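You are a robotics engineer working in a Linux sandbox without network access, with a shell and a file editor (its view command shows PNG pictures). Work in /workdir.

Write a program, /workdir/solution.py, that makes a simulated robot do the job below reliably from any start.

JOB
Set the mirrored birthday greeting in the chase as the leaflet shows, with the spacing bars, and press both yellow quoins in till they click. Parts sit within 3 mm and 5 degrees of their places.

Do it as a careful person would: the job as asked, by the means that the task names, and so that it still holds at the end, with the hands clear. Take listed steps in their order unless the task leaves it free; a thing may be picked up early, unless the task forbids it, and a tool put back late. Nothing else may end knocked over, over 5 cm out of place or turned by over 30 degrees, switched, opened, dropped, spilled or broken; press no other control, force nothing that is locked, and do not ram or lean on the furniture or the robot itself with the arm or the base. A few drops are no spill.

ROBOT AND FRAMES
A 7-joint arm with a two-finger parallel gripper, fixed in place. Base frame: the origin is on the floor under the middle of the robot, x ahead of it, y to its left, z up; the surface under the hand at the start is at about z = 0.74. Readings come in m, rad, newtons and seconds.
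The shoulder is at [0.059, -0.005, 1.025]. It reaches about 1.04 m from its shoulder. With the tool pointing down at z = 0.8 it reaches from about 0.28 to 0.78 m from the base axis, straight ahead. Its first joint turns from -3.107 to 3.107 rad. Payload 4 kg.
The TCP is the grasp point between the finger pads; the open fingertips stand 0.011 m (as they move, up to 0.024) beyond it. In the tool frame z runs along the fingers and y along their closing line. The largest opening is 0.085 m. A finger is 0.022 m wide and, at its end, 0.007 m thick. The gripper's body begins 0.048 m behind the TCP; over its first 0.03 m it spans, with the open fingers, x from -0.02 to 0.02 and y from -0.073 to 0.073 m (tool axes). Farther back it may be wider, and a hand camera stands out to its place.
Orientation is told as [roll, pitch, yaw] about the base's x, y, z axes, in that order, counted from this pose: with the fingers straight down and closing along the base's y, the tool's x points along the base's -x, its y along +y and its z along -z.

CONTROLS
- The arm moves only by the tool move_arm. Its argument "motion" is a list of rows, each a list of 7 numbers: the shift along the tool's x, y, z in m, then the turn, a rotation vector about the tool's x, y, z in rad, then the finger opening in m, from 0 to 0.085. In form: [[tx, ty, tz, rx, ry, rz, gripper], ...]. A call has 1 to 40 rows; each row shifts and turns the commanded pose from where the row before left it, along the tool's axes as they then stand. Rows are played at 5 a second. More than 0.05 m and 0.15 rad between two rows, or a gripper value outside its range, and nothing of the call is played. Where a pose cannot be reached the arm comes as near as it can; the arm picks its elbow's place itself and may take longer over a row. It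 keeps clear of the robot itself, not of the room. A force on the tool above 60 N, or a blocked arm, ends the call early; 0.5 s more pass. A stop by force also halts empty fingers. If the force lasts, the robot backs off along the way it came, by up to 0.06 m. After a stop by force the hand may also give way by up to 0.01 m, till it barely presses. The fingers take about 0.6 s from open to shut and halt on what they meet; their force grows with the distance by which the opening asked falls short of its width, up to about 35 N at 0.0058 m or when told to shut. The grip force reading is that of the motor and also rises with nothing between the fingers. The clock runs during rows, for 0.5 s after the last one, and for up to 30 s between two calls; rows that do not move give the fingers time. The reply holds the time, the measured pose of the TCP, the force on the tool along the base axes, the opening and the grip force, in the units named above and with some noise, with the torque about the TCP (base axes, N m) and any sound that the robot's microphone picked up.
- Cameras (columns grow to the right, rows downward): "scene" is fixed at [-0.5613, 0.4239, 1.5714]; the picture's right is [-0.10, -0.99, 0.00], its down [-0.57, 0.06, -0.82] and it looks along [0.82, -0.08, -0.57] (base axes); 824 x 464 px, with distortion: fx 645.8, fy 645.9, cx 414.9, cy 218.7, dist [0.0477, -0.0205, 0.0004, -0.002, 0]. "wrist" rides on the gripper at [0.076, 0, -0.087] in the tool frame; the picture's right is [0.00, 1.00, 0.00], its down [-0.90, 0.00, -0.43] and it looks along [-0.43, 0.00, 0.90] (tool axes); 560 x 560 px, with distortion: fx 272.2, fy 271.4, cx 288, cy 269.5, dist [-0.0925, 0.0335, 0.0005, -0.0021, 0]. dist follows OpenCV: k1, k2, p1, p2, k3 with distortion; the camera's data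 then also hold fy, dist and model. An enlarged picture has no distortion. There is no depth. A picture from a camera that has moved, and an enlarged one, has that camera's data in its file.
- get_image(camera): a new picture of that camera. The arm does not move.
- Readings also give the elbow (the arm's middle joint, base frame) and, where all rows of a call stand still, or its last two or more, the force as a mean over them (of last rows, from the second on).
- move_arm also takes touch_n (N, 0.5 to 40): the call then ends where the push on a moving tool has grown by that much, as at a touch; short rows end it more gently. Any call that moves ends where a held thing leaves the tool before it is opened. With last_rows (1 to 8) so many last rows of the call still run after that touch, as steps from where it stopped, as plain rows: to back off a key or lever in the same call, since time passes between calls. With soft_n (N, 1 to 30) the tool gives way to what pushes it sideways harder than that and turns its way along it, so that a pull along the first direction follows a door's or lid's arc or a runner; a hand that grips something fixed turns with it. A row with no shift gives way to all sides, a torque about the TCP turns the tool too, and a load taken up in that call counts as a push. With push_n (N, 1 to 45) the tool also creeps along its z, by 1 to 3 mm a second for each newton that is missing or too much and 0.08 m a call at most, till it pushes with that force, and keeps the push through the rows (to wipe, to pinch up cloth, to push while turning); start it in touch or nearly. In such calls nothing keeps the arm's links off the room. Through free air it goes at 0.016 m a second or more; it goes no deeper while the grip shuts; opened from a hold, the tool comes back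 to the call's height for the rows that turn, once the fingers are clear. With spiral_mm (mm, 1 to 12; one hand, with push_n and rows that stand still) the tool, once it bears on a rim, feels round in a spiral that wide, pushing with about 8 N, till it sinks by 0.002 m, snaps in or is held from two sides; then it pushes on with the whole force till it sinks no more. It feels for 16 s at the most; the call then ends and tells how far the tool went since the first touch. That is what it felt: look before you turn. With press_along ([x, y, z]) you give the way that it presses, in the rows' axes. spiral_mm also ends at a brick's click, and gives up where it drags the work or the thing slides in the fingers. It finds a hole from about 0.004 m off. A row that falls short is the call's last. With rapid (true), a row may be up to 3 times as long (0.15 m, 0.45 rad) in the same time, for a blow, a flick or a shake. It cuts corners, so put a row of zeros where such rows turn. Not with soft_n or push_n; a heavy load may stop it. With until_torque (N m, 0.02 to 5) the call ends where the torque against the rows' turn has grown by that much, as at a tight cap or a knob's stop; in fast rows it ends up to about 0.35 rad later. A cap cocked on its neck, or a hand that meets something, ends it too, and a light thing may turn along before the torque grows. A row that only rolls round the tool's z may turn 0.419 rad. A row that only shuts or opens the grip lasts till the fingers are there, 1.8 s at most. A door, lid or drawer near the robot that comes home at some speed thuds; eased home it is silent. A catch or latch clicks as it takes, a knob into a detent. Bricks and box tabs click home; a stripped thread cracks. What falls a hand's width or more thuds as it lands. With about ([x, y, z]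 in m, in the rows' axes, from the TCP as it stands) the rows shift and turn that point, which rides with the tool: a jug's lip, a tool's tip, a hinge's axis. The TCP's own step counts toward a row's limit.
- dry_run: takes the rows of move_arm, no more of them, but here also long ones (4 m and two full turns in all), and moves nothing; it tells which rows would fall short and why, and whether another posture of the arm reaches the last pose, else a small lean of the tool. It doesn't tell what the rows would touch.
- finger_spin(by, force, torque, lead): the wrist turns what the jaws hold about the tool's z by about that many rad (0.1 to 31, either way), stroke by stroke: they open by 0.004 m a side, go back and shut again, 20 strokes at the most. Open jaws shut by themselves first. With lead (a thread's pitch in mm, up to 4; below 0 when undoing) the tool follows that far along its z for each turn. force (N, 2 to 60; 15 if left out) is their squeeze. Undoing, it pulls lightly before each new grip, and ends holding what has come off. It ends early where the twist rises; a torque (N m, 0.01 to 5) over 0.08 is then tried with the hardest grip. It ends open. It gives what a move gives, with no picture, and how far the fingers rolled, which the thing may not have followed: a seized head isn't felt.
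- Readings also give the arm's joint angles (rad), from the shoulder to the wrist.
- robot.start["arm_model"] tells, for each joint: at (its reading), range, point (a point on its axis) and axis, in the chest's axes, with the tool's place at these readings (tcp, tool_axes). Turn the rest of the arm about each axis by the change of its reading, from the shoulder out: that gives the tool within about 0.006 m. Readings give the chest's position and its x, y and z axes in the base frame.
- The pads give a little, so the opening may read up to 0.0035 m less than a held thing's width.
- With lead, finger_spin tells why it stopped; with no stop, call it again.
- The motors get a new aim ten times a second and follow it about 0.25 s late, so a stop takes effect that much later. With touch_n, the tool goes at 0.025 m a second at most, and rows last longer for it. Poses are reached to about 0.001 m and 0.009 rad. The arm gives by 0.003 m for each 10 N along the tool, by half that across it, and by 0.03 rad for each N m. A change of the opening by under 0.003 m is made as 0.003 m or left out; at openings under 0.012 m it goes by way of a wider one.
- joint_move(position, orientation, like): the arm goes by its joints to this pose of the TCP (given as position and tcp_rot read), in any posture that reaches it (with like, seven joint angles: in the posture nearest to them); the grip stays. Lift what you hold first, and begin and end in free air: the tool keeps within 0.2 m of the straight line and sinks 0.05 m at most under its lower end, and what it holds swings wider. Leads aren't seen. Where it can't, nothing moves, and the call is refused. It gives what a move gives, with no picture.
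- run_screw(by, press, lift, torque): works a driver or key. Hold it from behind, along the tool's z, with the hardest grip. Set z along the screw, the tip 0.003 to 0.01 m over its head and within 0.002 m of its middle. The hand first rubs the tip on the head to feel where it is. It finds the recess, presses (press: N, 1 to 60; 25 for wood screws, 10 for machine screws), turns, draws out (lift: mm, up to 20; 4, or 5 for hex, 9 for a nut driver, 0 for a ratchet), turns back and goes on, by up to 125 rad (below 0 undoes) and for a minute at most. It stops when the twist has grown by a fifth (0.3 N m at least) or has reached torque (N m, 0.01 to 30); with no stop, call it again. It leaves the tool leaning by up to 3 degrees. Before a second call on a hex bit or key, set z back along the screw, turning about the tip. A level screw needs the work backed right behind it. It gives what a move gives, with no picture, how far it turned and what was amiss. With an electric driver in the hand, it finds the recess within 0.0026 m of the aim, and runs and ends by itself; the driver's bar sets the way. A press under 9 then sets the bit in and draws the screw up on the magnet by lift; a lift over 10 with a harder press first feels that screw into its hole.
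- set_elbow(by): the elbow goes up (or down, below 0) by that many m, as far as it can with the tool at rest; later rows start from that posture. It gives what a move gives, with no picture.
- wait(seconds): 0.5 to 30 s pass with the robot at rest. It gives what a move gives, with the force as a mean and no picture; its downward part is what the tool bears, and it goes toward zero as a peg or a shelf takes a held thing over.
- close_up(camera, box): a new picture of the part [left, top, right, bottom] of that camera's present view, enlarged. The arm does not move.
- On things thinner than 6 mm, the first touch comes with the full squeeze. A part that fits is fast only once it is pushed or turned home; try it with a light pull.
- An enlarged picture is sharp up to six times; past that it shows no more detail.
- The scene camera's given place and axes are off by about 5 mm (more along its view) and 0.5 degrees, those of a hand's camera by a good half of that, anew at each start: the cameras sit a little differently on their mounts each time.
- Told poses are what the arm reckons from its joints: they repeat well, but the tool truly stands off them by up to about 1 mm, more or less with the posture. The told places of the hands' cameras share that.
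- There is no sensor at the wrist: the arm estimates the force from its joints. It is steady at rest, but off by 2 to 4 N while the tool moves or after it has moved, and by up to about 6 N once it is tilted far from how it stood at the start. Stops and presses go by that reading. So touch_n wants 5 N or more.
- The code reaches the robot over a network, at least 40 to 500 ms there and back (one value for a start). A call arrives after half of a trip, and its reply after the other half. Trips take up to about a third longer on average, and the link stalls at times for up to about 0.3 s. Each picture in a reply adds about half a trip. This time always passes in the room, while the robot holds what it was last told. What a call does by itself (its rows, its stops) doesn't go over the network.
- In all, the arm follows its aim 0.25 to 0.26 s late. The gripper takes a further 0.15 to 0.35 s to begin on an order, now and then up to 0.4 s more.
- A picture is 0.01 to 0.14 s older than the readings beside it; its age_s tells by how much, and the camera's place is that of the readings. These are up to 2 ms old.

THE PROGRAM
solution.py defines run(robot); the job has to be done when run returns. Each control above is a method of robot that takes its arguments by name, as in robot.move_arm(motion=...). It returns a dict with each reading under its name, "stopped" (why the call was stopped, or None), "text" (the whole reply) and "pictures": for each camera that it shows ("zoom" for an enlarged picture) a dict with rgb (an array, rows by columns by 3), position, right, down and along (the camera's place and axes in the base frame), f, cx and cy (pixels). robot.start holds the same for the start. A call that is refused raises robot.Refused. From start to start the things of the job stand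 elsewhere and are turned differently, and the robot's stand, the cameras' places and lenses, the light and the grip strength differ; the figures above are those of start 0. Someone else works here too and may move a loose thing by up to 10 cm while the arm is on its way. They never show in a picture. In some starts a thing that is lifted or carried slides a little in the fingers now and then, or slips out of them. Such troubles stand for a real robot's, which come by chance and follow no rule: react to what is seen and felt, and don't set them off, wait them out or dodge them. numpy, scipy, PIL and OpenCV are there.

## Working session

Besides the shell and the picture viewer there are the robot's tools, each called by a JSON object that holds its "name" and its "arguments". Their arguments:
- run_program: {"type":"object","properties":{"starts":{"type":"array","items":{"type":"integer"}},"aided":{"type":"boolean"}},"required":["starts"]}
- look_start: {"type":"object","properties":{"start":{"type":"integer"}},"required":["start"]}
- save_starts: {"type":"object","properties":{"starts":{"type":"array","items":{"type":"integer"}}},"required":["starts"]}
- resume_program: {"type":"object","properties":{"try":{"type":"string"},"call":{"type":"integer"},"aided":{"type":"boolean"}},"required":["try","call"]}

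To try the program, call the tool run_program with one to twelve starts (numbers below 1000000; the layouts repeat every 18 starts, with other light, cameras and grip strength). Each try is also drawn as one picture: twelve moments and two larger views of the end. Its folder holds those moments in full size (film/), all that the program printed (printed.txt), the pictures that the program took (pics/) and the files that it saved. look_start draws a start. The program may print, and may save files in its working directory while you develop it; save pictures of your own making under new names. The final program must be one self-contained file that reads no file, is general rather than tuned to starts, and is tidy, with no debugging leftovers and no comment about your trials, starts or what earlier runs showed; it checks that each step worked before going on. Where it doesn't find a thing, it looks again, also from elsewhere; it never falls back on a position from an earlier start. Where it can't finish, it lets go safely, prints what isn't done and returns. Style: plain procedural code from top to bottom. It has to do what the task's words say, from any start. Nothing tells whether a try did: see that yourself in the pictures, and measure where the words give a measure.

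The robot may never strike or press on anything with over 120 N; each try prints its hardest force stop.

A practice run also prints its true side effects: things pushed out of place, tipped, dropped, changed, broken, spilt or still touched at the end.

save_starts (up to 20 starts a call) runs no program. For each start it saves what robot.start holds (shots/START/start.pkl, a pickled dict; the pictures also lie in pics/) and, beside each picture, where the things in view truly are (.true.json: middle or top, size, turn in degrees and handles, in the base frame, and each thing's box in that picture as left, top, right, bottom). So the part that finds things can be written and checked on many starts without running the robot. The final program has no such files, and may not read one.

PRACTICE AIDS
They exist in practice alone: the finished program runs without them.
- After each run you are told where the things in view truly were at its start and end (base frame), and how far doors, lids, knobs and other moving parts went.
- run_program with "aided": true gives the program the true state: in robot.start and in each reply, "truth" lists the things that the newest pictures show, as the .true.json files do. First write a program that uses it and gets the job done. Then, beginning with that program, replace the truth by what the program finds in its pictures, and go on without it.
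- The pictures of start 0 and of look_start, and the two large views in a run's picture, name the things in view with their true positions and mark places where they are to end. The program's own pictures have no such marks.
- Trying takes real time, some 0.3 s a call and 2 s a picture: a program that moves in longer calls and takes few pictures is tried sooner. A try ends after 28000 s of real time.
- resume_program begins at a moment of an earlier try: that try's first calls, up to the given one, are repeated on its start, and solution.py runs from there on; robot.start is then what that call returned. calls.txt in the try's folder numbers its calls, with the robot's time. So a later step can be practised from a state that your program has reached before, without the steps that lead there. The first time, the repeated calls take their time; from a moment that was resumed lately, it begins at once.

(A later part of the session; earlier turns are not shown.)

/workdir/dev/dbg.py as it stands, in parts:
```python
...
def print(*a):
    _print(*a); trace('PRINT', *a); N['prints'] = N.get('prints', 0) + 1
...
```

```bash
cd /workdir/dev && cat p8_set.py p9_run.py; cat dbg.py j_drop.py off.py tr.sh t14.py t44.py
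```

```text
# ---------------------------------------------------------------- setting the forme

# Where a part is lowered into the chase, from its place, to leave room for the fingers; and the step by which
# that spot is varied when the part doesn't go in.  In mm.
ENTRY = {"brown bar": ((-5, -17), (-1, -1)), "red bar": ((1.1, -19), (-0.6, 0)), "silver bar": ((1, -15), (0.8, 0)),
         "quoin": ((0, -0.5), (0, 0.4)), **dict.fromkeys(TYPE, ((-7, -12), (-1.5, -1)))}
# A part that fits closely is led in along one side of its gap: that side, the tilt toward it, and the height
# of the part's leading edge over the floor while it moves up to that side.
GUIDE = {"red bar": (X, 0.0, 0.0175), "silver bar": (X, 0.07, 0.009), "quoin": (-Y, 0.3, 0.0115)}
# How far a part may stay short of its place: at first, after several pushes, and once it can't be pushed any more.
SNUG, LOOSE, LIMIT = 0.7 * MM, 2.2 * MM, 3 * MM


def forme():
    """The parts in the leaflet's order: the middle of each in the chase, and the ways in which it is pushed there."""
    slots = []

    def add(kinds, right, top, ways):
        for kind in kinds:
            half = SHAPES[kind]["half"]
            place = np.array([right * MM, top * MM, FLOOR - SHAPES["chase"]["half"][2]]) + half * [-1, -1, 1]
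            slots.append({"kind": kind, "place": place, "ways": ways, "play": SNUG, "steps": 0, "presses": 0})
            right -= 2 * half[0] / MM

    add(ROWS[0], 98.5, 57.6, (Y, X))
    add(["brown bar"], 98.5, 21.6, (Y, X))
    add(ROWS[1], 98.5, 9.6, (Y, X))
    add(["red bar"], -81.6, 57.6, (Y,))
    add(["silver bar"], 97.5, -26.4, (Y,))
    add(["quoin"], 70, -41.1, (X, -X))
    add(["quoin"], -22, -41.1, (X, -X))
    return slots


def offsets(thing, slot):
    """How far the corners of a thing are from those of a place, in the axes of the chase."""
    (R, centre), shape = in_chase(thing["pose"]), SHAPES[slot["kind"]]
    twins = shape["same"] + [about_z(np.pi)] * (slot["kind"] == "H")
    R = max((R @ twin for twin in twins), key=np.trace)
    return corners_of((R, centre, shape["half"])) - corners_of((LEVEL, slot["place"], shape["half"]))


def holders():
    """For each place, the part that lies flat at it or at its entry (a quoin: in the gap); None where there is none."""
    found = []
    for slot in S["slots"]:
        along = 0.06 * X * (slot["kind"] == "quoin")
        options = [(abs(off).max(), index) for index, thing in enumerate(S["things"])
                   if thing["kind"] == slot["kind"] and not any(thing is other for other in found)
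                   for off in [offsets(thing, slot)]
                   if (off + along > [-0.016, -0.028, -0.003]).all() and (off - along < [0.008, 0.004, 0.003]).all()
                   and np.ptp(off, axis=0).max() < 0.011 + 0.09 * SHAPES[slot["kind"]]["half"].max()]
        found.append(S["things"][min(options)[1]] if options else None)
    return found


def loose_things():
    placed = holders()
    return [thing for thing in S["things"] if not any(thing is other for other in placed)]


def way_in(held, seated, drop):
    """Poses of the tool from over the chase down to a drop above the pose that would seat the load on the floor."""
    way, tilt, height = GUIDE.get(held["kind"], (0 * X, 0.0, drop))
    half, ahead, level = SHAPES[held["kind"]]["half"], S["chase"][0] @ way, shifted(seated, height * UP)
    rim = joined(seated, held["pose"])[1] + abs(half @ way) * ahead + (WALL - FLOOR - half[2]) * UP
    lean = turn(tilt * np.cross(UP, ahead))
    leaning = joined((lean, rim - lean @ rim), level)
    apart = shifted(leaning, -2.5 * MM * ahead)
    return [shifted(apart, (0.027 - height) * UP), apart, leaning, level, shifted(seated, drop * UP)]


def can_let_go(pose, width, boxes):
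    return all(clearance(pose, width + spare, boxes) > 0.6 * MM for spare in (3 * MM, 0))


def entry_for(slot, held, attempt=0):
    """A cost and the way in for a load at the entry to a place, as deep as the fingers can go; else None."""
    entry, step = np.array(ENTRY[slot["kind"]]) * MM
    middle = slot["place"] + [*(entry + attempt * step), 0]
    boxes, options = obstacles(joined(S["chase"], (LEVEL, middle))[1], 0.2), []
    for twin in SHAPES[slot["kind"]]["same"] if held["askew"] < 0.2 else ():
        seated = joined(S["chase"], joined((twin, middle), inverse(held["pose"])))
        strain = awkwardness(seated) if seated[0][2, 2] < -0.8 else None
        centred = joined(seated, (LEVEL, held["pose"][1] * Y))
        drops = list(takewhile(lambda drop: can_let_go(shifted(centred, drop * UP), held["width"], boxes),
                               np.r_[9.5:5:-0.5, 4.5:0:-1] * MM if strain is not None else ()))
        poses = drops and way_in(held, seated, drops[-1])
        if poses and awkwardness(poses[0]) is not None and clearance(poses[1], held["width"], boxes) > 0:
            lined_up = held is S["held"] and is_at(poses[0], 0.03, 0.6)
            options.append((strain + 50 * drops[-1] - lined_up, poses))
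    return min(options, key=lambda option: option[0], default=None)


def line_up(slot, attempt):
    """Brings the load over its entry, by a picture that shows both it and the chase.  Gives the way in, or None."""
    plan, measured = entry_for(slot, S["held"], attempt), False
    for _ in range(4):
        if not plan or not travel(plan[1][0], rest=1):
            return None
        view, boxes = load_view(), bodies(S["things"]) + moving_boxes(S["tool"])[-1:]
        measured = check_load(view) or measured or check_load_turned()
        chase = fit("chase", S["chase"], [view], NEAR, stiffness([MM, MM, 1e-5, 1e-4, 1e-4, 0.003]), boxes)
        if not measured or match("chase", chase, [view], boxes) < 0.3:
            return None
        follow_chase(chase)
        plan = entry_for(slot, S["held"], attempt)
        if plan and is_at(plan[1][0], 5 * MM, 0.05):
            return move(plan[1][0]) and plan[1]
    return None


def enter(slot):
    """Lowers the load into the chase at the entry to its place and lets go.  False if it doesn't go in."""
    held = S["held"]
    for attempt in either_way(1, 2):
        poses = line_up(slot, attempt)
        if not poses:
            return False
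        play([pose for a, b in zip(poses, poses[1:]) if norm(b[1] - a[1]) > 0.1 * MM
              for pose in line(a, b, 2 * MM, 0.04)], touch_n=9)
        if S["held"] and "bar" in held["kind"]:
            check_load(load_view())
        if not S["held"]:
            return False
        corners = corners_of(body(held["kind"], joined(S["tool"], held["pose"]), False))
        underside = np.sort(corners[:, 2])[:4] - S["table"]
        if underside.max() < WALL - 2 * MM and underside.mean() < WALL - 3 * MM:
            let_go(S["table"] + FLOOR)
            return True
        print(f"The {name_of(held['kind'])} caught on its way in.")
        if not rise():
            return False
    return False


def push_for(thing, slot, way):
    """A push of a part toward its place: the opening, first pose and stroke of the fingers, and the part's gain."""
    half, overshoot = SHAPES[slot["kind"]]["half"], 0.8 * MM * (slot["kind"] != "quoin")
    length, ahead = max((slot["place"] - in_chase(thing["pose"])[1]) @ way, 0), S["chase"][0] @ way
    rear = thing["pose"][1] * [1, 1, 0] - abs(half @ way) * ahead + (S["table"] + FLOOR) * UP
    boxes, own = obstacles(rear, 0.2, thing), [body(thing["kind"], thing["pose"])]
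    heading, least, best = work_heading(), np.inf, None
    spins, openings, shorts = (0, 0.5, -0.5, 1), (0, 0.055), (0, 0.007)
    heights = 0.004, 0.0095, 0.0147 if slot["kind"] == "quoin" else 0.0165
    options = [(0.2 * abs(spin) + 2 * opening + 15 * height + 25 * abs(side) + 100 * short,
                spin, opening, height, side, short)
               for spin, opening, height, short in product(spins, openings, heights, shorts)
               for side in either_way(0.002, 0.004, 0.007) if short + 2 * MM < length or not short]
    for cost, spin, opening, height, side, short in sorted(options):
        R = tool_axes(heading + spin * np.pi)
        edge_on, bite = abs(R[:, 0] @ ahead) > 0.7, 2 * half[2] - height
        front = 0.011 if edge_on else opening / 2 + PAD
        touching = R, rear - front * ahead + side * np.cross(UP, ahead) + (height + fingertip(opening)) * UP
        strain = awkwardness(touching)
        if (cost > least or strain is None or bite < 2 * MM or (opening if edge_on else bite > 5 * MM)
                or clearance(shifted(touching, (length - (short or 1.5 * MM)) * ahead), opening, boxes) < 0.4 * MM):
            continue
        for gap in np.array([0.6, 1, 1.5, 2.5, 4]) * MM:
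            first = shifted(touching, -gap * ahead)
            room = min(clearance(first, opening, boxes), gaps(finger_boxes(first, opening)[:2], own).min())
            total = cost + strain + 0.5 * ramp(room, 2.2 * MM, 0.4 * MM)
            if room > 0.4 * MM and total < least:
                least, best = total, (opening, first, (gap + length - (short or -overshoot)) * ahead, length - short)
    return best


def drag_for(thing, slot, way):
    """The same for closed fingertips that bear on a bar and draw it along, till there is room for a push."""
    length = (slot["place"] - in_chase(thing["pose"])[1]) @ way - 7 * MM
    ahead, top = S["chase"][0] @ way, S["table"] + FLOOR + 2 * SHAPES[slot["kind"]]["half"][2]
    first = tool_axes(work_heading()), thing["pose"][1] * [1, 1, 0] + (top + fingertip(0) + 2 * MM) * UP
    return (0, first, length * ahead, length) if slot["kind"] == "silver bar" and length > MM else None


def slide(opening, first, stroke, bearing_down=0.0):
    """Makes a level stroke with the fingertips: a push from the side, or a drag that bears down on a top."""
    if not reach_down(first, opening):
        return False
    if bearing_down:
        move(shifted(first, -6 * MM * UP), MM, touch_n=6)
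        first = shifted(S["tool"], -bearing_down * UP)
    last = shifted(first, stroke)
    back = last if bearing_down else shifted(last, -min(norm(stroke), 4 * MM) * unit(stroke))
    play([first] + line(first, last, 2 * MM) + [last, last, back])
    rise()
    return True


def shortfall(thing, slot, way):
    return -(offsets(thing, slot) @ way).min()


def push_home(thing, slot):
    """Pushes a part against its neighbours, in each way in which it is short.  False if there is no room."""
    tried = False
    for way in slot["ways"]:
        if shortfall(thing, slot, way) <= slot["play"]:
            continue
        push = push_for(thing, slot, way)
        plan = push or drag_for(thing, slot, way)
        if not plan:
            continue
        tried, (opening, first, stroke, gain) = True, plan
        if not slide(opening, first, stroke, 0.0 if push else (1.5 + 0.3 * slot["steps"]) * MM):
            return True
        R, centre = in_chase(thing["pose"])
        thing["pose"] = joined(S["chase"], (max(QUARTER_TURNS, key=lambda Q: np.trace(Q.T @ R)), centre + gain * way))
        if shortfall(thing, slot, way) > LOOSE:
            return True
    slot["play"] = min(slot["play"] + 0.3 * MM, LOOSE) if tried else LIMIT
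    return tried


def can_work_at(pose):
    return wrist_turn(pose, 0.009) is not None and all(clearance(pose, 0.02, [box]) > 0 for box in S["tall"])


def is_handy(chase):
    """Whether the hand can work all over a chase that lies so, and lean out over a far wall with a quoin."""
    R, centre = chase
    heading, lean = np.arctan2(R[1, 0], R[0, 0]), GUIDE["quoin"][1] * R[:, 0] * (R[:, 1] @ outward(centre) < 0)
    work = [(corner, 0 * lean) for corner in oblong(-0.105, 0.09, -0.05, 0.045)]
    work += [((x, -0.057), lean) for x in (-0.046, 0.046)]
    return all(any(can_work_at((tool_axes(heading + spin, leaning), centre + R @ [*point, height]))
                   for spin in (0, np.pi)) for (point, leaning), height in product(work, (0.025, 0.06)))


def draw_chase():
    """Slides a chase that lies out of easy reach to the nearest handy spot, by the inside of its leading wall."""
    R, centre = S["chase"]
    boxes = S["mats"] + S["tall"] + bodies(thing for thing in S["things"] if not is_over_chase(thing["pose"][1]))
    for distance, angle in product(np.arange(0.02, 0.125, 0.01), either_way(*np.arange(0.3, 3.1, 0.3))):
        way = about_z(angle) @ -outward(centre)
        inside = centre + way / (abs(way @ R[:, :2]) / (INSIDE - 0.015)).max()
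        first = tool_axes(work_heading()), inside + fingertip(0) * UP
        if (all(is_handy(shifted(S["chase"], (distance - spare) * way)) for spare in (0, 0.012))
                and not any(overlaps("chase", (R, centre + share * distance * way), boxes, MM) for share in (0.5, 1))
                and clearance(first, 0, obstacles(inside, 0.2)) > MM):
            if reach_down(first, 0):
                last = shifted(first, (distance + 4 * MM) * way + 4 * MM * UP)
                play(line(first, last, 3 * MM) + [last, shifted(last, -6 * MM * way)], touch_n=35)
                rise()
                follow_chase(shifted(S["chase"], distance * way))
            return True
    return False


def needs_press(slot):
    """Whether a quoin is yet to lock.  Where it is in doubt which one hasn't, they are pressed in turn."""
    presses = [other["presses"] for other, thing in zip(S["slots"], holders()) if thing and other["kind"] == "quoin"]
    return slot["kind"] == "quoin" and S["locked"] < len(presses) and slot["presses"] == min(presses)


def press(thing, slot):
    """Presses on a quoin, harder and harder, till it clicks."""
    top, locked = thing["pose"][1] + SHAPES["quoin"]["half"][2] * UP, S["locked"]
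    if reach_down((tool_axes(work_heading()), top + (fingertip(0) + 1.5 * MM) * UP), 0):
        for force in (15, 30, 45):
            if S["locked"] <= locked:
                call("move_arm", motion=[[0.0] * 7] * 10, push_n=force)
        rise()
    slot["presses"] += 1
    if S["locked"] > locked:
        slot["play"] = LIMIT


def is_home(thing, slot):
    return bool(thing) and all(shortfall(thing, slot, way) <= slot["play"] for way in slot["ways"])


def unfinished():
    """The places that are not done, each with the part that lies at it."""
    return [(slot, thing) for slot, thing in zip(S["slots"], holders())
            if not is_home(thing, slot) or needs_press(slot)]


def neighbours(thing):
    """The loose parts that may be in the way of a grip on a thing, the nearest first."""
    others = [other for other in loose_things() if other is not thing and other["merit"] > 0.4]
    apart = gaps(bodies([thing]), bodies(others))[0] if others else []
    return [others[index] for index in np.argsort(apart) if apart[index] < 0.04]


def roomier_spots(thing):
    """Level shifts that a thing is free to make and that would leave more room to grip it, the best first."""
    kind, pose = thing["kind"], thing["pose"]
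    foot = bottom(body(kind, pose)) + 3 * MM
    boxes = [box for box in obstacles(pose[1], 0.25, thing) if 2 * box[1][2] - bottom(box) > foot]
< truncated lines 292-300 >
... MM) - 0.03 * norm(shift)

    if not boxes or not plain:
        return []
    rays = [np.outer(np.arange(4, 41, 4) * MM, about_z(step * np.pi / 8) @ pose[0][:, np.argmin(abs(pose[0][2]))])
            for step in range(16)]
    free = [shift * [1, 1, 0] for ray in rays for shift in takewhile(lambda s: apart(s) > min(apart(0 * UP), MM) - MM, ray)]
    gains = np.array([worth(shift) for shift in free]) - worth(0 * UP)
    return [free[index] for index in np.argsort(-gains) if gains[index] > MM]


def nudge(thing):
    """Drags a part that is too hemmed in for a grip to where it has more room.  False if there is no way to."""
    (R, centre), half = thing["pose"], SHAPES[thing["kind"]]["half"]
    boxes, upward = obstacles(centre, 0.25, thing), np.argmax(abs(R[2]))
    top = centre + (body(thing["kind"], thing["pose"])[2][upward] / abs(R[2, upward]) + MM) * UP
    along = R[:, np.argmax(half * (np.arange(3) != upward))]
    heading, across = np.arctan2(along[1], along[0]), unit(np.cross(UP, along))
    for shift, side, spin in product(roomier_spots(thing), either_way(0.003, 0.006, 0.009), (0, 1, 0.5, -0.5)):
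        first = tool_axes(heading + spin * np.pi), top + side * across + (fingertip(0) + MM) * UP
        ends = [shifted(first, share * shift - 2 * MM * UP) for share in (0, 1)]
        if all(awkwardness(pose) is not None and clearance(pose, 0, boxes) > 0 for pose in ends):
            if slide(0, first, shift, 1.5 * MM):
                thing["pose"] = shifted(thing["pose"], shift)
            return True
    return False


def fill(slot):
    """Clears a stray part out of the chase, or else fetches the part for a place.  False if there is no way to."""
    strays = [other for other in loose_things() if is_over_chase(other["pose"][1])]
    thing = examine(strays[0]) if strays else find(slot["kind"])
    if not thing or not any(thing is other for other in loose_things()):
        return bool(strays or thing)
    wanted = thing["kind"] == slot["kind"]
    taken = take(thing, wanted and (lambda held: entry_for(slot, held)))
    if taken and wanted and enter(slot):
        slot["play"] = LOOSE - MM if slot["kind"] == "quoin" else SNUG
    for other in neighbours(thing):
        if taken is None:
            taken = take(other, None)
    lay_aside()
    return taken is not None or nudge(thing)


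# ---------------------------------------------------------------- the job

def get_ready():
    """Brings the elbow up, and finds the chase, the mats, the leaflet and the parts."""
    first, elbow_up = SHOULDER + 0.42 * about_z(-1.0)[:, 0] + 0.1 * UP, [-1.0, 0.2, 0, 1.5, 0, 1.4, 0]
    call("joint_move", position=first.tolist(), orientation=[0.0, 0.0, np.pi - 1.0], like=elbow_up)
    for reach, span in ((0.62, 0.55), (0.52, 0.8), (0.7, 1.1)):
        S["mount"], S["tall"] = NO_SHIFT, []
        views = overview(reach)
        if views and any(gauge(rough) for rough in find_chase(views, between_mats(), span)[:4]):
            for mat in S["mats"]:
                scan(mat[1], 0.56)
            return inspect_chase()
    return False


def next_step():
    """Works on the first place that needs it, and looks at the outcome.  False when there is no more to do."""
    if unfinished() and S["draws"] < 4 and not is_handy(S["chase"]) and draw_chase():
        S["draws"] += 1
        return inspect_chase()
    for slot, thing in unfinished():
        if slot["steps"] > 14:
            return False
        if not thing and not fill(slot):
            slot["steps"] += 4
            overview(0.62)
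        if thing and not push_home(thing, slot):
            if not needs_press(slot):
                continue
            press(thing, slot)
        slot["steps"] += 1
        return inspect_chase()
    return False


def run(robot):
    S.update(robot=robot, reply=robot.start, tool=tool_pose(robot.start), aim=tool_pose(robot.start),
             lens=robot.start["pictures"]["wrist"], opening=OPEN, held=None, table=0.74, tall=[], things=[],
             slots=forme(), missed=[], locked=0, topples=0, draws=0)
    if not get_ready():
        print("Not done: the chase and the mats were not found, so nothing is set.")
        return
    while next_step():
        pass
    rise()
    left = ", ".join(name_of(slot["kind"]) for slot, _ in unfinished())
    print(f"Not done: {left}." if left else "The forme is set and both quoins have clicked.")


import pickle, time, copy, traceback, base64
np.set_printoptions(suppress=True, precision=2, linewidth=200)
_G = dict(globals())
LOGF, TRACE = open('log.pkl', 'wb'), open('trace.txt', 'w')
N = dict(call=0, view=0, step=0)
def state():
    return {k: v for k, v in S.items() if k not in ('robot', 'lens', 'reply')}
def log(what, **k):
    pickle.dump(dict(k, what=what, call=N['call']), LOGF); LOGF.flush()
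def trace(*a):
    _print(*a, file=TRACE, flush=True)
_print = print
def print(*a):
    _print(*a); trace('PRINT', *a); N['prints'] = N.get('prints', 0) + 1
def told(t):
    if not t: return str(t)
    R, c = t['pose']
    if S.get('chase') and is_over_chase(c):
        R, c = in_chase(t['pose']); w = 'in'
    else: c = c - S['table'] * UP; w = 'at'
    return f"{t['kind'][:3]}:{t.get('merit', 0):.2f} {w}({c[0]*1e3:.1f},{c[1]*1e3:.1f},{c[2]*1e3:.1f}) y{np.degrees(np.arctan2(R[1,0],R[0,0])):.1f} t{np.degrees(np.arccos(np.clip(R[2,2],-1,1))):.0f}"
class Counting:
    def __init__(self, robot): self.robot, self.start, self.Refused = robot, robot.start, robot.Refused
    def __getattr__(self, name):
        def f(**k):
            r = getattr(self.robot, name)(**k); N['call'] += 1; return r
        return f
def view_of(picture, hand=()):
    view = _G['view_of'](picture, hand)
    view['id'] = N['view']; N['view'] += 1
    log('view', id=view['id'], picture=dict(picture, rgb=cv2.imencode('.png', picture['rgb'])[1]), hand=list(hand), tool=S['tool'], mount=S['mount'])
    return view
def call(control, **arguments):
    ok = _G['call'](control, **arguments); r = S['reply']
    p = in_chase(S['tool'])[1] if S.get('chase') and is_over_chase(S['tool'][1]) else S['tool'][1]
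    trace('      ', N['call'], control[:4], len(arguments.get('motion', [])), *[f'{k}={v}' for k, v in arguments.items() if k in ('touch_n', 'push_n')], 't', r['time_s'], 'p', np.round(p * 1e3, 1), 'F', r['ft_force'], 'w', r['width'], 'j', np.round(np.array(r['joint angles'])[[2, 6]], 2), (r['stopped'] or '')[:70], r.get('heard') or '')
    return ok
def revise(views, middle, span):
    log('revise', S=state(), ids=[v['id'] for v in views], middle=middle, span=span)
    old = list(S['things']); t0 = time.process_time()
    _G['revise'](views, middle, span)
    new = [t for t in S['things'] if not any(t is o for o in old)]
    trace('    revise', [v['id'] for v in views], f'{span:.2f} {time.process_time()-t0:.1f}s', len(old), '>', len(S['things']), ' | '.join(map(told, new)))
def check_load(view):
    log('load', S=state(), id=view['id']); before = S['held']['pose']
    v = _G['check_load'](view)
    a = S['held']['pose']
    trace('    load', N['view'] - 1, bool(v), 'shift', (a[1] - before[1]) * 1e3, 'turn', np.degrees(turn_vector(a[0] @ before[0].T)))
    return v
def follow_chase(pose):
    d = in_chase(pose); trace('    chase', d[1][:2] * 1e3, f'{np.degrees(turn_vector(d[0])[2]):.2f}')
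    _G['follow_chase'](pose)
def pick(thing, pose, opening, held):
    g = inverse(held['pose'])
    trace('  pick', told(thing), f"lean {np.degrees(norm(lean_of(pose[0]))):.0f} w {held['width']*1e3:.0f} open {opening*1e3:.0f} askew {held['askew']} tip", (g[1] + g[0][:, 2] * fingertip(held['width'])) * 1e3)
    r = _G['pick'](thing, pose, opening, held); trace('  picked', r); return r
def traced(name, show=lambda r: r):
    def f(*a, **k):
        r = _G[name](*a, **k); trace('  ' + name, show(r)); return r
    globals()[name] = f
traced('examine', told); traced('find', told); traced('enter'); traced('lay_aside'); traced('inspect_chase'); traced('gauge', lambda r: (r, S['table'], S['mount'][1] * 1e3, S['chase'][1], [(b[1], b[0][:, 2], b[2][0]) for b in S['tall']]))
traced('nudge'); traced('drag_for', lambda r: r and r[3]); traced('take'); traced('draw_chase')
traced('push_for', lambda r: r and (r[0], in_chase(r[1])[1] * 1e3 - (fingertip(r[0]) * 1e3 - 4) * UP, r[2] @ S['chase'][0] * 1e3, round(np.degrees(heading_of(in_chase(r[1])[0])))))
def next_step():
    log('step', S=state(), step=N['step'])
    left = unfinished()
    if left: trace('STEP', N['step'], 'call', N['call'], 'slot', [k is left[0][0] for k in S['slots']].index(True), left[0][0]['kind'], told(left[0][1]), left[0][1] and offsets(left[0][1], left[0][0]).min(0) * 1e3, f'cpu {time.process_time():.0f}')
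    N['step'] += 1
    if left and STOP(left[0][0], left[0][1]) or N.get('prints', 0) > 40 or N['step'] > 130: return False
    return _G['next_step']()
STOP = lambda slot, thing: False
def events(name):
    f = open(name, 'rb')
    while True:
        try: yield pickle.load(f)
        except Exception: return
def resume(robot):
    import glob
    name, hit = glob.glob(f'/workdir/runs/{RES[0]}*/log.pkl')[0], RES[1]
    E = [e for e in events(name) if e['what'] == 'lens' or e['what'] == 'step' and e['step'] == hit]
    lens, e = E[0]['lens'], E[1]; log('lens', lens=lens); trace('RESUME', name, hit)
    S.update(draws=0, locked=0); S.update(e['S']); [k.setdefault('presses', 0) for k in S['slots']]; N.update(call=e['call'], step=hit)
    S.update(robot=robot, lens=lens, reply=robot.start); aim = S['aim']
    call('wait', seconds=0.5); S['aim'] = aim
def BODY(robot):
    while next_step():
        pass
    rise(); print('left:', [slot['kind'] for slot, _ in unfinished()])
def run(robot):
    robot = Counting(robot)
    try:
        if robot.start['time_s'] > 5: resume(robot); BODY(robot)
        else:
            log('lens', lens=robot.start['pictures']['wrist']); _G['run'](robot)
    except Exception:
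        print(traceback.format_exc())
    log('end', S=state())
    print('steps', N['step'], 'calls', N['call'], 'views', N['view'], f'cpu {time.process_time():.0f}')
DICE = np.random.default_rng(time.time_ns() % 2**31)
P_BLOCK, P_OTHER = 0.25, 0.6
_travel, _call = travel, call
def travel(goal, rest=0):
    h = S['held']
    if h and not h.get('judged'):
        h['judged'] = True
        n = N.setdefault('dropped', []).count(h['kind'])
        N['drop'] = DICE.random() < (P_BLOCK if h['kind'] in TYPE else P_OTHER) and n < 2 + (h['kind'] == 'quoin')
    return _travel(goal, rest)
def call(control, **a):
    if control == 'move_arm' and N.pop('drop', None) and S['held'] and len(a['motion']) < 34:
        rows = a['motion']; k = max(int(len(rows) * DICE.random() ** 0.6) - 1, 0)
        N['dropped'].append(S['held']['kind']); trace('  DROP', S['held']['kind'], k, len(rows))
        rows += [[0.0] * 7 for _ in range(max(0, k + 7 - len(rows)))]
        for row in rows[k:k + 3]: row[6] = float(S['held']['width'] + 0.008)
    return _call(control, **a)
import sys,time,json,glob,pickle,os
sys.path.insert(0,'/workdir/dev')
from data import load
for f in sorted(glob.glob('/workdir/dev/p[0-9]_*.py')): exec(compile(open(f).read(),f,'exec'))
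np.set_printoptions(suppress=True,precision=2,linewidth=170)
def views_of(st):
    L=load(st); S['mount']=(LEVEL,np.zeros(3)); V={}
    for t,p,r,_ in L[1:]:
        pose=(Rotation.from_euler('xyz',r['tcp_rot']).as_matrix()@DOWN,np.array(r['position']))
        V.setdefault(t,[]).append(view_of(p,finger_boxes(pose,r['width'])))
    S['white']=table_tint(V['A'][0]); S['table']=0.74
    return V,L[0][3]
def open_run(name):
    global RUN
    RUN=pickle.load(open(glob.glob(f'/workdir/runs/{name}*/log.pkl')[0],'rb')); S.update(RUN['S']); return RUN
def V_(i):
    p=RUN['views'][i]; v=view_of(dict(p,rgb=cv2.imdecode(p['rgb'],1)),p['hand']); v['tool']=p['tool']; return v
def tagged(*tags): return [V_(i) for i,p in enumerate(RUN['views']) if p['tag'] in tags]
def draw(view,things,scale=1.0,text=True,boxes=()):
    im=cv2.resize(np.uint8(view['image'][...,::-1]),None,fx=scale,fy=scale,interpolation=cv2.INTER_CUBIC if scale>=1 else cv2.INTER_AREA)
    for t in things:
        kind,pose,*q=(t['kind'],t['pose'],t.get('merit',0)) if isinstance(t,dict) else t
        P,_,s=outline(SHAPES[kind],pose,view,list(boxes))
        for u,k in zip((project(view,P)+.5)*scale-.5,s): cv2.circle(im,(int(u[0]*16),int(u[1]*16)),11,[(255,0,255),(255,255,0),(0,255,0),(0,128,255)][k],-1,cv2.LINE_AA,4)
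        u=project(view,pose[1])*scale
        if text and len(P): cv2.putText(im,kind[:3]+(' %.2f'%q[0] if q else ''),(int(u[0])-20,int(u[1])-22),0,.45,(0,0,255),1,cv2.LINE_AA)
    return im
def sheet(ims,cols,name='/workdir/v/a.png'):
    ims=list(ims)
    while len(ims)%cols: ims.append(ims[0]*0)
    cv2.imwrite(name,np.vstack([np.hstack(ims[i:i+cols]) for i in range(0,len(ims),cols)]))
def truth_kind(t):
    n=t['name'].split()
    return '*' if n[0]=='star' else n[1].upper() if n[0]=='letter' else 'chase' if n[1]=='chase' else 'quoin' if n[1]=='quoin' else n[0]+' bar'
def open_log(name):
    global EV,VIEWS
    f=open(glob.glob(f'/workdir/runs/{name}*/log.pkl')[0],'rb'); EV=[]
    while True:
        try: EV.append(pickle.load(f))
        except Exception: break
    VIEWS={e['id']:e for e in EV if e['what']=='view'}; S.update([e for e in EV if 'S' in e][-1]['S']); return EV
def W_(i):
    e=VIEWS[i]; p=e['picture']; v=view_of(dict(p,rgb=cv2.imdecode(p['rgb'],1)),e['hand']); v['tool']=e['tool']; v['id']=i; return v
def at(e):
    import copy; S.update(copy.deepcopy(e['S']))
#!/bin/bash
# short digest of a run's trace
f=$(ls -d /workdir/runs/$1*/trace.txt | head -1)
grep -v "^       " $f | grep -vE "revise|inspect_chase True|lay_aside None|  find |picked True|enter True|take True" | awk '/^    chase/{gsub(/[\[\]]/," "); if ($2*$2+$3*$3>0.6) print; next} {print}' | cut -c1-${2:-170}
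exec(open('/workdir/dev/off.py').read())
open_log(sys.argv[1]); ims=[]
for i in map(int,sys.argv[2:]):
    k=[j for j,e in enumerate(EV) if e['what']=='view' and e['id']==i][0]
    nxt=[e for e in EV[k+1:] if 'S' in e]
    L=[e for e in EV if e['what']=='load' and e['id']==i]
    if L:
        at(L[0]); v=W_(i); check_load(v)
        th=[(S['held']['kind'],joined(S['tool'],S['held']['pose']))]
    else:
        e=[e for e in nxt if e['what']=='revise'][0]; at(e); V=[W_(j) for j in e['ids']]; revise(V,e['middle'],e['span']); v=W_(i); th=S['things']
    im=draw(v,th,560/v['image'].shape[0]); cv2.putText(im,str(i),(5,20),0,.7,(0,255,255),2); ims.append(im)
sheet(ims,3 if len(ims)>4 or len(ims)==3 else 2)
# show raw views: RUN:id,id ...
exec(open('/workdir/dev/off.py').read())
ims=[]
for a in sys.argv[1:]:
    run,ids=a.split(':'); open_log(run)
    for i in map(int,ids.split(',')):
        im=cv2.resize(cv2.imdecode(VIEWS[i]['picture']['rgb'],1)[...,::-1],(400,400),interpolation=cv2.INTER_AREA).copy(); cv2.putText(im,f'{run[-5:]}:{i}',(5,20),0,.6,(0,255,255),2); ims.append(im)
sheet(ims,4)
```

```bash
cd /workdir/dev && awk '/^STEP 34 /,/^STEP 43 /' /workdir/runs/037_start30000/trace.txt | grep -v "^       " | cut -c1-420; ls /workdir/runs/037_start30000; sed -n 286,304p p8_set.py
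```

```text
STEP 34 call 771 slot 2 A None None cpu 93
    revise [230, 231] 0.14 0.2s 18 > 18 A:0.77 at(269.0,376.1,20.3) y-77.4 t1
  examine A:0.77 at(269.0,376.1,20.3) y-77.4 t1
  find A:0.77 at(269.0,376.1,20.3) y-77.4 t1
  pick A:0.77 at(269.0,376.1,20.3) y-77.4 t1 lean 1 w 27 open 45 askew 0 tip [0. 0. 4.]
  picked True
  take True
  DROP A 6 22
PRINT The letter A slipped out of the fingers.
  enter False
  lay_aside None
    chase [ 0.03 -0.04] 0.00
    revise [232, 233] 0.27 1.1s 18 > 18 T:0.96 in(31.4,-8.2,6.5) y-0.2 t0 | Y:0.94 in(-37.7,39.9,6.5) y-0.6 t0 | R:0.92 in(53.0,-8.2,6.5) y-0.1 t0 | P:0.92 in(-14.2,39.8,6.5) y-0.5 t0 | *:0.92 in(-65.8,40.0,6.5) y0.3 t0 | B:0.88 in(87.4,-8.3,6.5) y0.3 t0 | P:0.85 in(6.7,39.8,6.5) y2.0 t0 | *:0.81 in(83.7,39.8,6.5) y-0.6 t0 | I:0.80 in(70.6,-8.3,6.5) y-0.9 t0 | H:0.79 in(56.6,39.8,6.5) y-0.5 t0 | bro:0.74 in(9.1,15.8,
    revise [232, 233, 234, 235] 0.27 2.4s 18 > 18 Y:0.92 in(-37.5,39.7,6.5) y-0.3 t0 | P:0.89 in(-14.0,39.7,6.5) y-0.3 t0 | T:0.83 in(31.7,-8.3,6.5) y-0.2 t0 | *:0.82 in(-65.2,39.8,7.5) y-0.1 t1 | P:0.81 in(7.0,39.7,6.5) y-0.1 t0 | R:0.79 in(53.2,-8.3,6.5) y0.2 t0 | H:0.75 in(56.3,39.5,6.5) y-0.3 t0 | *:0.74 in(83.9,39.7,6.5) y-0.3 t0 | bro:0.73 in(9.5,15.6,3.0) y-0.3 t0 | B:0.71 in(87.9,-8.3,6.5) y-0.0 t0 | I:0.70 i
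  inspect_chase True
STEP 35 call 791 slot 2 A None None cpu 99
    revise [236, 237] 0.14 0.3s 18 > 18 A:0.75 at(411.0,411.5,10.7) y149.8 t2
  examine A:0.75 at(411.0,411.5,10.7) y149.8 t2
  find A:0.75 at(411.0,411.5,10.7) y149.8 t2
  pick A:0.75 at(411.0,411.5,10.7) y149.8 t2 lean 2 w 36 open 54 askew 0 tip [0. 0. 4.]
  picked True
  take True
    load 238 True shift [-1.68 -0.57 -0.94] turn [ 0.   -1.15 -0.14]
    chase [-0.59 -0.55] 0.00
  enter False
    load 239 True shift [ 0.03  0.03 -1.38] turn [ 0.   -0.22  0.01]
  lay_aside None
    chase [0.61 0.43] -0.04
    revise [240, 241] 0.27 1.3s 18 > 19 T:0.97 in(31.3,-8.8,6.5) y-0.2 t0 | R:0.94 in(52.9,-8.6,6.5) y0.2 t0 | B:0.90 in(87.3,-8.4,6.5) y0.1 t0 | Y:0.88 in(-40.8,39.4,6.5) y-1.1 t0 | P:0.87 in(-17.2,39.5,6.5) y-1.4 t0 | H:0.86 in(56.6,39.8,6.5) y-0.5 t0 | *:0.83 in(83.6,39.7,6.5) y-0.6 t0 | I:0.80 in(70.3,-8.5,6.5) y-0.2 t0 | P:0.77 in(5.4,39.6,7.5) y-0.9 t1 | *:0.76 in(-68.9,39.5,7.8) y-1.2 t1 | Y:0.56 in(-26.0,-2.6
  inspect_chase True
STEP 36 call 811 slot 4 P P:0.87 in(-17.2,39.5,6.5) y-1.4 t0 [-3.69 -0.41  0.  ] cpu 103
  push_for None
  drag_for None
  push_for None
  drag_for None
  push_for (0, array([-97.43,  39.49,  16.5 ]), array([ 6.73,  0.  , -0.  ]), -180)
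    chase [0.18 0.12] 0.01
    revise [242, 243] 0.27 1.1s 19 > 19 Y:0.83 in(-37.8,39.0,6.5) y-0.5 t0 | T:0.82 in(31.2,-8.8,6.5) y-0.0 t0 | P:0.80 in(-14.5,39.4,6.5) y0.1 t0 | R:0.77 in(52.8,-8.6,6.5) y-0.1 t0 | *:0.76 in(-65.7,38.9,6.5) y0.7 t0 | B:0.75 in(87.1,-8.5,6.5) y0.2 t0 | P:0.74 in(6.6,39.6,6.5) y-0.8 t0 | H:0.73 in(56.5,39.7,6.5) y-0.5 t0 | I:0.68 in(70.2,-8.5,6.5) y-0.1 t0 | *:0.67 in(83.6,39.7,6.5) y-0.7 t0 | A:0.67 in(31.0,39.7,6
  inspect_chase True
STEP 37 call 819 slot 7 brown bar None None cpu 104
    revise [244, 245] 0.14 1.0s 19 > 19 Y:0.88 in(-37.9,38.5,6.5) y-0.2 t0 | T:0.84 in(31.3,-9.3,6.5) y-0.5 t0 | P:0.79 in(-14.4,38.9,6.5) y-0.3 t0 | P:0.72 in(6.8,39.1,6.5) y-0.9 t0 | *:0.64 in(-65.6,38.4,7.4) y0.1 t1 | P:0.47 in(-25.2,-3.7,13.7) y-9.8 t159
    revise [244, 245, 246, 247] 0.14 1.7s 19 > 19 P:0.84 in(-14.5,38.6,6.5) y0.0 t0 | Y:0.84 in(-38.0,38.2,6.5) y-0.2 t0 | T:0.77 in(31.4,-9.1,6.5) y-0.4 t0 | P:0.72 in(6.7,39.5,6.5) y-0.3 t0 | *:0.70 in(-65.4,38.7,7.6) y-0.1 t1 | P:0.55 in(-24.9,-2.9,18.3) y-86.4 t98
    revise [244, 245, 246, 247, 248, 249] 0.14 2.3s 19 > 19 Y:0.88 in(-38.1,38.2,6.5) y-0.3 t0 | *:0.84 in(-66.4,38.7,6.5) y0.6 t0 | T:0.69 in(31.5,-9.0,6.5) y0.2 t0 | P:0.68 in(-14.5,39.3,6.5) y-0.1 t0 | P:0.60 in(6.6,39.4,6.5) y0.5 t0 | B:0.56 in(-24.9,-2.6,17.7) y-85.6 t98
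  examine B:0.56 in(-24.9,-2.6,17.7) y-85.6 t98
  pick B:0.56 in(-24.9,-2.6,17.7) y-85.6 t98 lean 32 w 23 open 41 askew 0 tip [1. 0. 1.]
  picked True
  take True
    load 250 True shift [ 1.93 -0.06 -1.63] turn [ 0.03  0.71 -0.48]
  DROP B 11 20
PRINT The letter B slipped out of the fingers.
  lay_aside None
    chase [-0.12  0.14] 0.00
    revise [251, 252] 0.27 1.1s 19 > 20 T:0.83 in(31.4,-8.8,6.5) y0.3 t0 | R:0.81 in(52.8,-8.6,6.5) y0.1 t0 | P:0.80 in(-14.3,39.4,6.5) y-0.2 t0 | B:0.78 in(87.2,-8.4,6.5) y0.1 t0 | P:0.77 in(6.7,39.5,6.5) y0.1 t0 | Y:0.77 in(-37.7,39.0,6.5) y-0.1 t0 | H:0.75 in(56.5,39.7,6.5) y-0.3 t0 | *:0.70 in(83.6,39.7,6.5) y-0.5 t0 | A:0.70 in(31.0,39.7,6.5) y-0.5 t0 | I:0.69 in(70.3,-8.5,6.5) y-0.5 t0 | *:0.66 in(-65.1,38.8,7.
  inspect_chase True
STEP 38 call 842 slot 7 brown bar None None cpu 114
    revise [253, 254] 0.28 1.3s 20 > 20 T:0.88 in(31.4,-8.4,6.5) y0.7 t0 | R:0.87 in(52.7,-8.3,6.5) y0.3 t0 | H:0.87 in(55.8,39.5,6.5) y0.1 t0 | Y:0.83 in(-37.9,39.2,6.5) y0.6 t0 | bro:0.82 in(7.7,15.8,2.0) y0.7 t90 | B:0.79 in(87.0,-8.2,6.5) y1.2 t0 | I:0.79 in(70.5,-8.3,6.5) y-0.3 t0 | P:0.78 in(6.5,39.6,6.5) y-0.4 t0 | *:0.76 in(82.7,39.6,6.5) y0.2 t0 | P:0.70 in(-14.4,39.7,7.7) y-0.3 t1 | *:0.70 in(-65.5,39.2,7.8
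  examine bro:0.82 in(7.7,15.8,2.0) y0.7 t90
  take None
  lay_aside None
  nudge False
    chase [-0.12 -0.16] 0.01
    revise [267, 268] 0.27 0.9s 20 > 20 T:0.91 in(31.3,-8.8,6.5) y-0.0 t0 | P:0.88 in(-14.3,39.5,6.5) y-0.6 t0 | R:0.87 in(52.8,-8.6,6.5) y0.1 t0 | Y:0.86 in(-37.8,39.0,6.5) y-0.2 t0 | P:0.85 in(6.7,39.5,6.5) y-0.1 t0 | H:0.82 in(56.4,39.7,6.5) y-0.6 t0 | B:0.82 in(87.2,-8.5,6.5) y0.2 t0 | A:0.77 in(31.0,39.7,6.5) y-0.2 t0 | *:0.76 in(-65.2,38.9,7.9) y0.2 t1 | *:0.75 in(83.6,39.7,6.5) y-0.7 t0 | I:0.75 in(70.3,-8.4,6
  inspect_chase True
STEP 39 call 874 slot 7 brown bar None None cpu 122
    revise [269, 270] 0.28 1.3s 20 > 20 T:0.82 in(31.6,-8.4,6.5) y1.1 t0 | R:0.80 in(52.8,-8.2,6.5) y0.5 t0 | A:0.77 in(30.3,39.7,6.5) y-0.1 t0 | *:0.77 in(82.7,39.8,6.5) y0.1 t0 | I:0.76 in(70.2,-8.0,6.5) y0.6 t0 | P:0.75 in(6.5,39.8,6.5) y-0.0 t0 | B:0.73 in(86.9,-8.1,6.5) y0.7 t0 | H:0.70 in(56.3,40.1,6.5) y-0.4 t0 | Y:0.70 in(-37.9,39.6,7.6) y-0.1 t2 | P:0.69 in(-14.4,39.9,7.6) y-0.2 t1 | *:0.68 in(-65.5,39.4,7.6
  examine bro:0.66 in(9.0,16.6,2.0) y-0.5 t90
  take None
  lay_aside None
  nudge True
    chase [-0.37  0.07] 0.04
    revise [271, 272] 0.27 0.8s 20 > 20 T:0.93 in(31.3,-8.9,6.5) y0.1 t0 | R:0.89 in(52.8,-8.8,6.5) y0.3 t0 | Y:0.88 in(-37.8,39.3,6.5) y-0.3 t0 | P:0.87 in(-14.2,39.5,6.5) y-0.9 t0 | B:0.85 in(87.1,-8.7,6.5) y0.3 t0 | P:0.85 in(6.9,39.6,6.5) y0.1 t0 | I:0.79 in(70.3,-8.6,6.5) y-0.7 t0 | A:0.79 in(31.0,39.5,6.5) y-0.4 t0 | *:0.78 in(83.6,39.6,6.5) y-0.6 t0 | *:0.76 in(-65.0,39.1,8.1) y0.1 t1 | H:0.71 in(56.5,39.6,7.9
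  inspect_chase True
STEP 40 call 889 slot 7 brown bar bro:0.57 in(-2.7,15.2,3.2) y0.1 t180 [-11.76  -0.6    0.07] cpu 126
  push_for None
  drag_for None
    revise [273, 274] 0.14 0.6s 20 > 21 A:0.81 at(372.8,463.2,20.4) y58.7 t0 | H:0.72 at(352.9,434.6,27.8) y7.7 t90
  examine A:0.81 at(372.8,463.2,20.4) y58.7 t0
    revise [275, 276] 0.14 0.6s 21 > 21 A:0.83 at(372.9,463.1,20.1) y58.6 t0 | H:0.58 at(353.1,434.4,27.2) y-172.3 t90
    revise [275, 276, 277, 278] 0.14 0.9s 21 > 21 A:0.71 at(372.9,463.1,20.0) y58.7 t0 | H:0.58 at(353.0,434.4,27.2) y-172.1 t90
    revise [275, 276, 277, 278, 279, 280] 0.14 0.9s 21 > 21 A:0.72 at(372.9,463.2,20.0) y58.7 t0 | H:0.61 at(353.1,434.5,27.2) y-172.2 t90
  examine H:0.61 at(353.1,434.5,27.2) y-172.2 t90
  find H:0.61 at(353.1,434.5,27.2) y-172.2 t90
  pick H:0.61 at(353.1,434.5,27.2) y-172.2 t90 lean 30 w 24 open 42 askew 0 tip [ 0. 15.  0.]
  picked True
  take True
  enter False
    load 281 True shift [-0.35  0.12  0.84] turn [ 0.03 -0.62 -0.18]
  lay_aside None
    chase [ 0.38 -0.02] -0.01
    revise [282, 283] 0.27 0.8s 21 > 21 T:0.93 in(31.2,-8.9,6.5) y0.3 t0 | H:0.88 in(56.1,39.3,6.5) y0.0 t0 | Y:0.88 in(-37.8,39.2,6.5) y0.5 t0 | R:0.85 in(52.7,-8.8,6.5) y0.5 t0 | B:0.83 in(87.1,-8.7,6.5) y0.6 t0 | P:0.83 in(6.8,39.5,6.5) y0.6 t0 | I:0.77 in(70.2,-8.7,6.5) y0.1 t0 | *:0.77 in(83.6,39.6,6.5) y-0.4 t0 | P:0.77 in(-14.2,39.3,7.8) y-0.3 t1 | bro:0.76 in(-2.9,15.1,3.0) y0.1 t180 | *:0.75 in(-65.3,39.2,7.
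  inspect_chase True
STEP 41 call 921 slot 7 brown bar bro:0.76 in(-2.9,15.1,3.0) y0.1 t180 [-11.92  -0.6    0.  ] cpu 131
  push_for None
  drag_for None
    revise [284, 285] 0.14 0.2s 21 > 21 H:0.77 at(244.6,423.9,20.4) y60.8 t0
  examine H:0.77 at(244.6,423.9,20.4) y60.8 t0
  find H:0.77 at(244.6,423.9,20.4) y60.8 t0
  pick H:0.77 at(244.6,423.9,20.4) y60.8 t0 lean 0 w 36 open 54 askew 0 tip [0.  0.  0.5]
  picked True
  take True
  DROP H 5 13
PRINT The letter H slipped out of the fingers.
  enter False
  lay_aside None
    chase [0.02 0.22] -0.01
    revise [286, 287] 0.27 0.9s 21 > 21 T:0.99 in(31.3,-8.9,6.5) y0.6 t0 | Y:0.93 in(-37.8,39.3,6.5) y0.1 t0 | P:0.92 in(-14.3,39.4,6.5) y-0.5 t0 | P:0.89 in(6.8,39.5,6.5) y0.6 t0 | *:0.89 in(-65.9,39.3,6.5) y0.6 t0 | R:0.89 in(52.7,-8.8,6.5) y0.3 t0 | H:0.88 in(56.5,39.8,6.5) y-0.3 t0 | B:0.85 in(87.0,-8.7,6.5) y0.5 t0 | A:0.83 in(30.9,39.7,6.5) y-0.4 t0 | *:0.79 in(83.6,39.8,6.5) y-0.5 t0 | I:0.78 in(70.2,-8.7,6.5)
    revise [286, 287, 288, 289] 0.27 1.8s 21 > 21 *:0.87 in(-65.5,39.0,6.5) y0.3 t0 | P:0.87 in(-13.9,39.3,6.5) y0.0 t0 | Y:0.87 in(-37.6,39.2,6.5) y0.0 t0 | P:0.82 in(7.2,39.4,6.5) y-0.2 t0 | T:0.80 in(31.6,-9.0,6.5) y0.4 t0 | A:0.77 in(31.2,39.6,6.5) y-0.1 t0 | bro:0.74 in(-2.5,15.0,3.0) y0.0 t180 | R:0.74 in(53.1,-8.9,6.5) y0.3 t0 | *:0.73 in(84.0,39.7,6.5) y-0.3 t0 | H:0.71 in(56.8,39.7,6.5) y-0.1 t0 | I:0.70 in(
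  inspect_chase True
STEP 42 call 941 slot 7 brown bar bro:0.74 in(-2.5,15.0,3.0) y0.0 t180 [-11.55  -0.69   0.  ] cpu 135
  push_for None
  drag_for None
    revise [290, 291] 0.14 0.5s 21 > 21 H:0.60 at(385.6,363.9,18.5) y16.9 t90
    revise [290, 291, 292, 293] 0.14 0.8s 21 > 21 H:0.58 at(385.6,363.7,18.0) y17.2 t90
    revise [290, 291, 292, 293, 294, 295] 0.14 0.7s 21 > 21 H:0.59 at(385.6,364.0,18.1) y-162.9 t89
  examine H:0.59 at(385.6,364.0,18.1) y-162.9 t89
  find H:0.59 at(385.6,364.0,18.1) y-162.9 t89
  pick H:0.59 at(385.6,364.0,18.1) y-162.9 t89 lean 29 w 24 open 42 askew 0 tip [  0.  -11.5   0. ]
  picked True
  take True
  enter False
    load 296 True shift [-0.67  0.46 -0.04] turn [ 0.02 -0.81 -0.12]
  lay_aside None
    chase [-0.2  -0.11] -0.00
    revise [297, 298] 0.27 0.7s 21 > 21 Y:0.93 in(-37.8,39.4,6.5) y-0.3 t0 | T:0.93 in(31.2,-8.9,6.5) y0.3 t0 | P:0.93 in(-14.3,39.5,6.5) y-0.4 t0 | P:0.92 in(6.7,39.6,6.5) y-0.1 t0 | R:0.91 in(52.8,-8.8,6.5) y0.3 t0 | *:0.91 in(-66.0,39.3,6.5) y0.5 t0 | H:0.88 in(56.6,39.8,6.5) y0.0 t0 | B:0.85 in(87.1,-8.6,6.5) y0.8 t0 | *:0.83 in(83.6,39.9,6.5) y-0.4 t0 | A:0.82 in(31.1,39.8,6.5) y-0.3 t0 | bro:0.79 in(-2.9,15.1,3
  inspect_chase True
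STEP 43 call 970 slot 7 brown bar bro:0.79 in(-2.9,15.1,3.0) y0.0 t180 [-11.94  -0.51   0.  ] cpu 139
calls.txt
film
film.png
log.pkl
pics
printed.txt
solution.py
trace.txt

def roomier_spots(thing):
    """Level shifts that a thing is free to make and that would leave more room to grip it, the best first."""
    kind, pose = thing["kind"], thing["pose"]
    foot = bottom(body(kind, pose)) + 3 * MM
    boxes = [box for box in obstacles(pose[1], 0.25, thing) if 2 * box[1][2] - bottom(box) > foot]
    plain = [(grip, held["width"] + 8 * MM) for cost, grip, held in grips(kind, pose)
             if cost < 1 and not held["askew"] and awkwardness(grip) is not None][:40]

    def apart(shift):
        return gaps([body(kind, shifted(pose, shift), False)], boxes).min()

    def worth(shift):
        room = max(clearance(shifted(grip, shift), opening, boxes) for grip, opening in plain)
        return min(room, 5 * MM) - 0.03 * norm(shift)

    if not boxes or not plain:
        return []
    rays = [np.outer(np.arange(4, 41, 4) * MM, about_z(step * np.pi / 8) @ pose[0][:, np.argmin(abs(pose[0][2]))])
```

```bash
cd /workdir/dev && cat t45.py; ls /workdir/runs/037_start30001/film; grep -n "stopped\|above\|force" /workdir/runs/037_start30001/trace.txt | cut -c1-200 | grep -iv "touch_n" | head -12; python3 - <<'E'
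import cv2,glob
f=sorted(glob.glob('/workdir/runs/037_start30001/film/*'))
print(f)
E
```

```text
exec(open('/workdir/dev/off.py').read())
def outside(p): return min(norm(np.maximum(abs((p-b[1])@b[0])-b[2],0)[:2]) for b in fixtures())
LAY=pickle.load(open('layouts.pkl','rb')); LAY=list(LAY.values()) if isinstance(LAY,dict) else LAY
m=[]
for st in LAY:
    S.update(st['S'] if 'S' in st else st); m.append(round(1e3*max(outside(t['pose'][1]) for t in S['things'] if t['merit']>0.5)))
print('max outside',m)
open_log('037_start30001'); seen=[]; ims=[]
R=[e for e in EV if e['what']=='revise' and e['call']>1104]
for a,e in zip(R,R[1:]):
    S.update(e['S'])
    for t in S['things']:
        if not is_over_chase(t['pose'][1]) and all(norm(t['pose'][1]-p)>0.02 for p in seen):
            seen.append(t['pose'][1])
            if len(seen)<22: print(a['ids'],t['kind'],round(t['merit'],2),t['pose'][1]-S['table']*UP,round(outside(t['pose'][1]),2))
            if len(ims)<8 and t['kind']!='quoin' and a['ids']: v=W_(a['ids'][-1]); ims.append(cv2.resize(draw(v,[t],1),(400,400)))
sheet(ims,4)
00_0s.png
01_121s.png
02_255s.png
03_625s.png
04_958s.png
05_1466s.png
06_2008s.png
07_2892s.png
08_3378s.png
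09_4155s.png
10_4861s.png
11_5813s.png
1556:       1250 move 11 t 2728.4 p [ 525.9 -353.4  885.4] F [2.6, 3.0, 1.4] w 0.0852 j [0.04 1.35] stopped in row 6: the force on the tool passed its limit at 64 N (the  
1561:       1253 move 17 t 2738.3 p [ 491.6 -356.1  826. ] F [1.2, 1.4, 1.6] w 0.0852 j [-0.28  2.43] stopped in row 8: the arm was blocked; the commanded pose is now the m 
1685:       1398 move 11 t 3036.6 p [ 496.5 -380.2  885.1] F [2.2, 2.3, 1.9] w 0.0852 j [-0.01  1.37] stopped in row 6: the force on the tool passed its limit at 64 N (the  
1688:       1400 move 12 t 3043.0 p [ 607.9 -295.6  883.4] F [-3.0, 1.8, 4.7] w 0.0852 j [-0.47  2.69] stopped in row 7: the force on the tool passed its limit at 67 N (the  
1690:       1401 move 18 t 3047.2 p [ 601.9 -364.7  885.9] F [-5.1, 5.2, 5.4] w 0.0864 j [-0.16  1.74] stopped in row 13: the force on the tool passed its limit at 64 N (the 
1691:       1402 move 14 t 3049.0 p [ 564.5 -338.6  887.3] F [-1.0, 1.3, 1.7] w 0.0852 j [-0.14  1.66] stopped in row 5: the held thing left the tool; the commanded pose is  
1704:       1415 move 10 t 3077.8 p [ 364.9 -469.   861.1] F [-4.9, 8.9, 5.8] w 0.0848 j [ 0.3  -1.17] stopped in row 10: the arm was blocked (hand on something outside); th 
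1714:       1426 move 10 t 3100.1 p [ 271.9 -560.3  863.8] F [-3.5, 10.4, 3.3] w 0.084 j [ 0.37 -1.17] stopped in row 9: the arm was blocked (hand on something outside); the 
1743:       1457 move 10 t 3161.7 p [ 263.  -574.1  861.6] F [-1.1, 7.4, 5.1] w 0.0848 j [ 0.27 -1.41] stopped in row 9: the arm was blocked (hand on something outside); the 
1760:       1476 move 10 t 3196.7 p [ 488.6 -342.7  862.2] F [-2.7, 6.8, 3.6] w 0.0848 j [ 0.18 -1.44] stopped in row 9: the arm was blocked (hand on something outside); the 
1771:       1487 move 10 t 3219.3 p [ 394.5 -438.6  867.8] F [-5.5, 7.7, 7.7] w 0.0843 j [ 0.23 -1.32] stopped in row 8: the arm was blocked (hand on something outside); the 
1781:       1498 move 10 t 3241.1 p [ 319.7 -523.8  861.1] F [-5.2, 6.1, 5.5] w 0.0852 j [ 0.1  -0.61] stopped in row 10: the arm was blocked (hand on something outside); th 
['/workdir/runs/037_start30001/film/00_0s.png', '/workdir/runs/037_start30001/film/01_121s.png', '/workdir/runs/037_start30001/film/02_255s.png', '/workdir/runs/037_start30001/film/03_625s.png', '/workdir/runs/037_start30001/film/04_958s.png', '/workdir/runs/037_start30001/film/05_1466s.png', '/workdir/runs/037_start30001/film/06_2008s.png', '/workdir/runs/037_start30001/film/07_2892s.png', '/workdir/runs/037_start30001/film/08_3378s.png', '/workdir/runs/037_start30001/film/09_4155s.png', '/workdir/runs/037_start30001/film/10_4861s.png', '/workdir/runs/037_start30001/film/11_5813s.png']
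```

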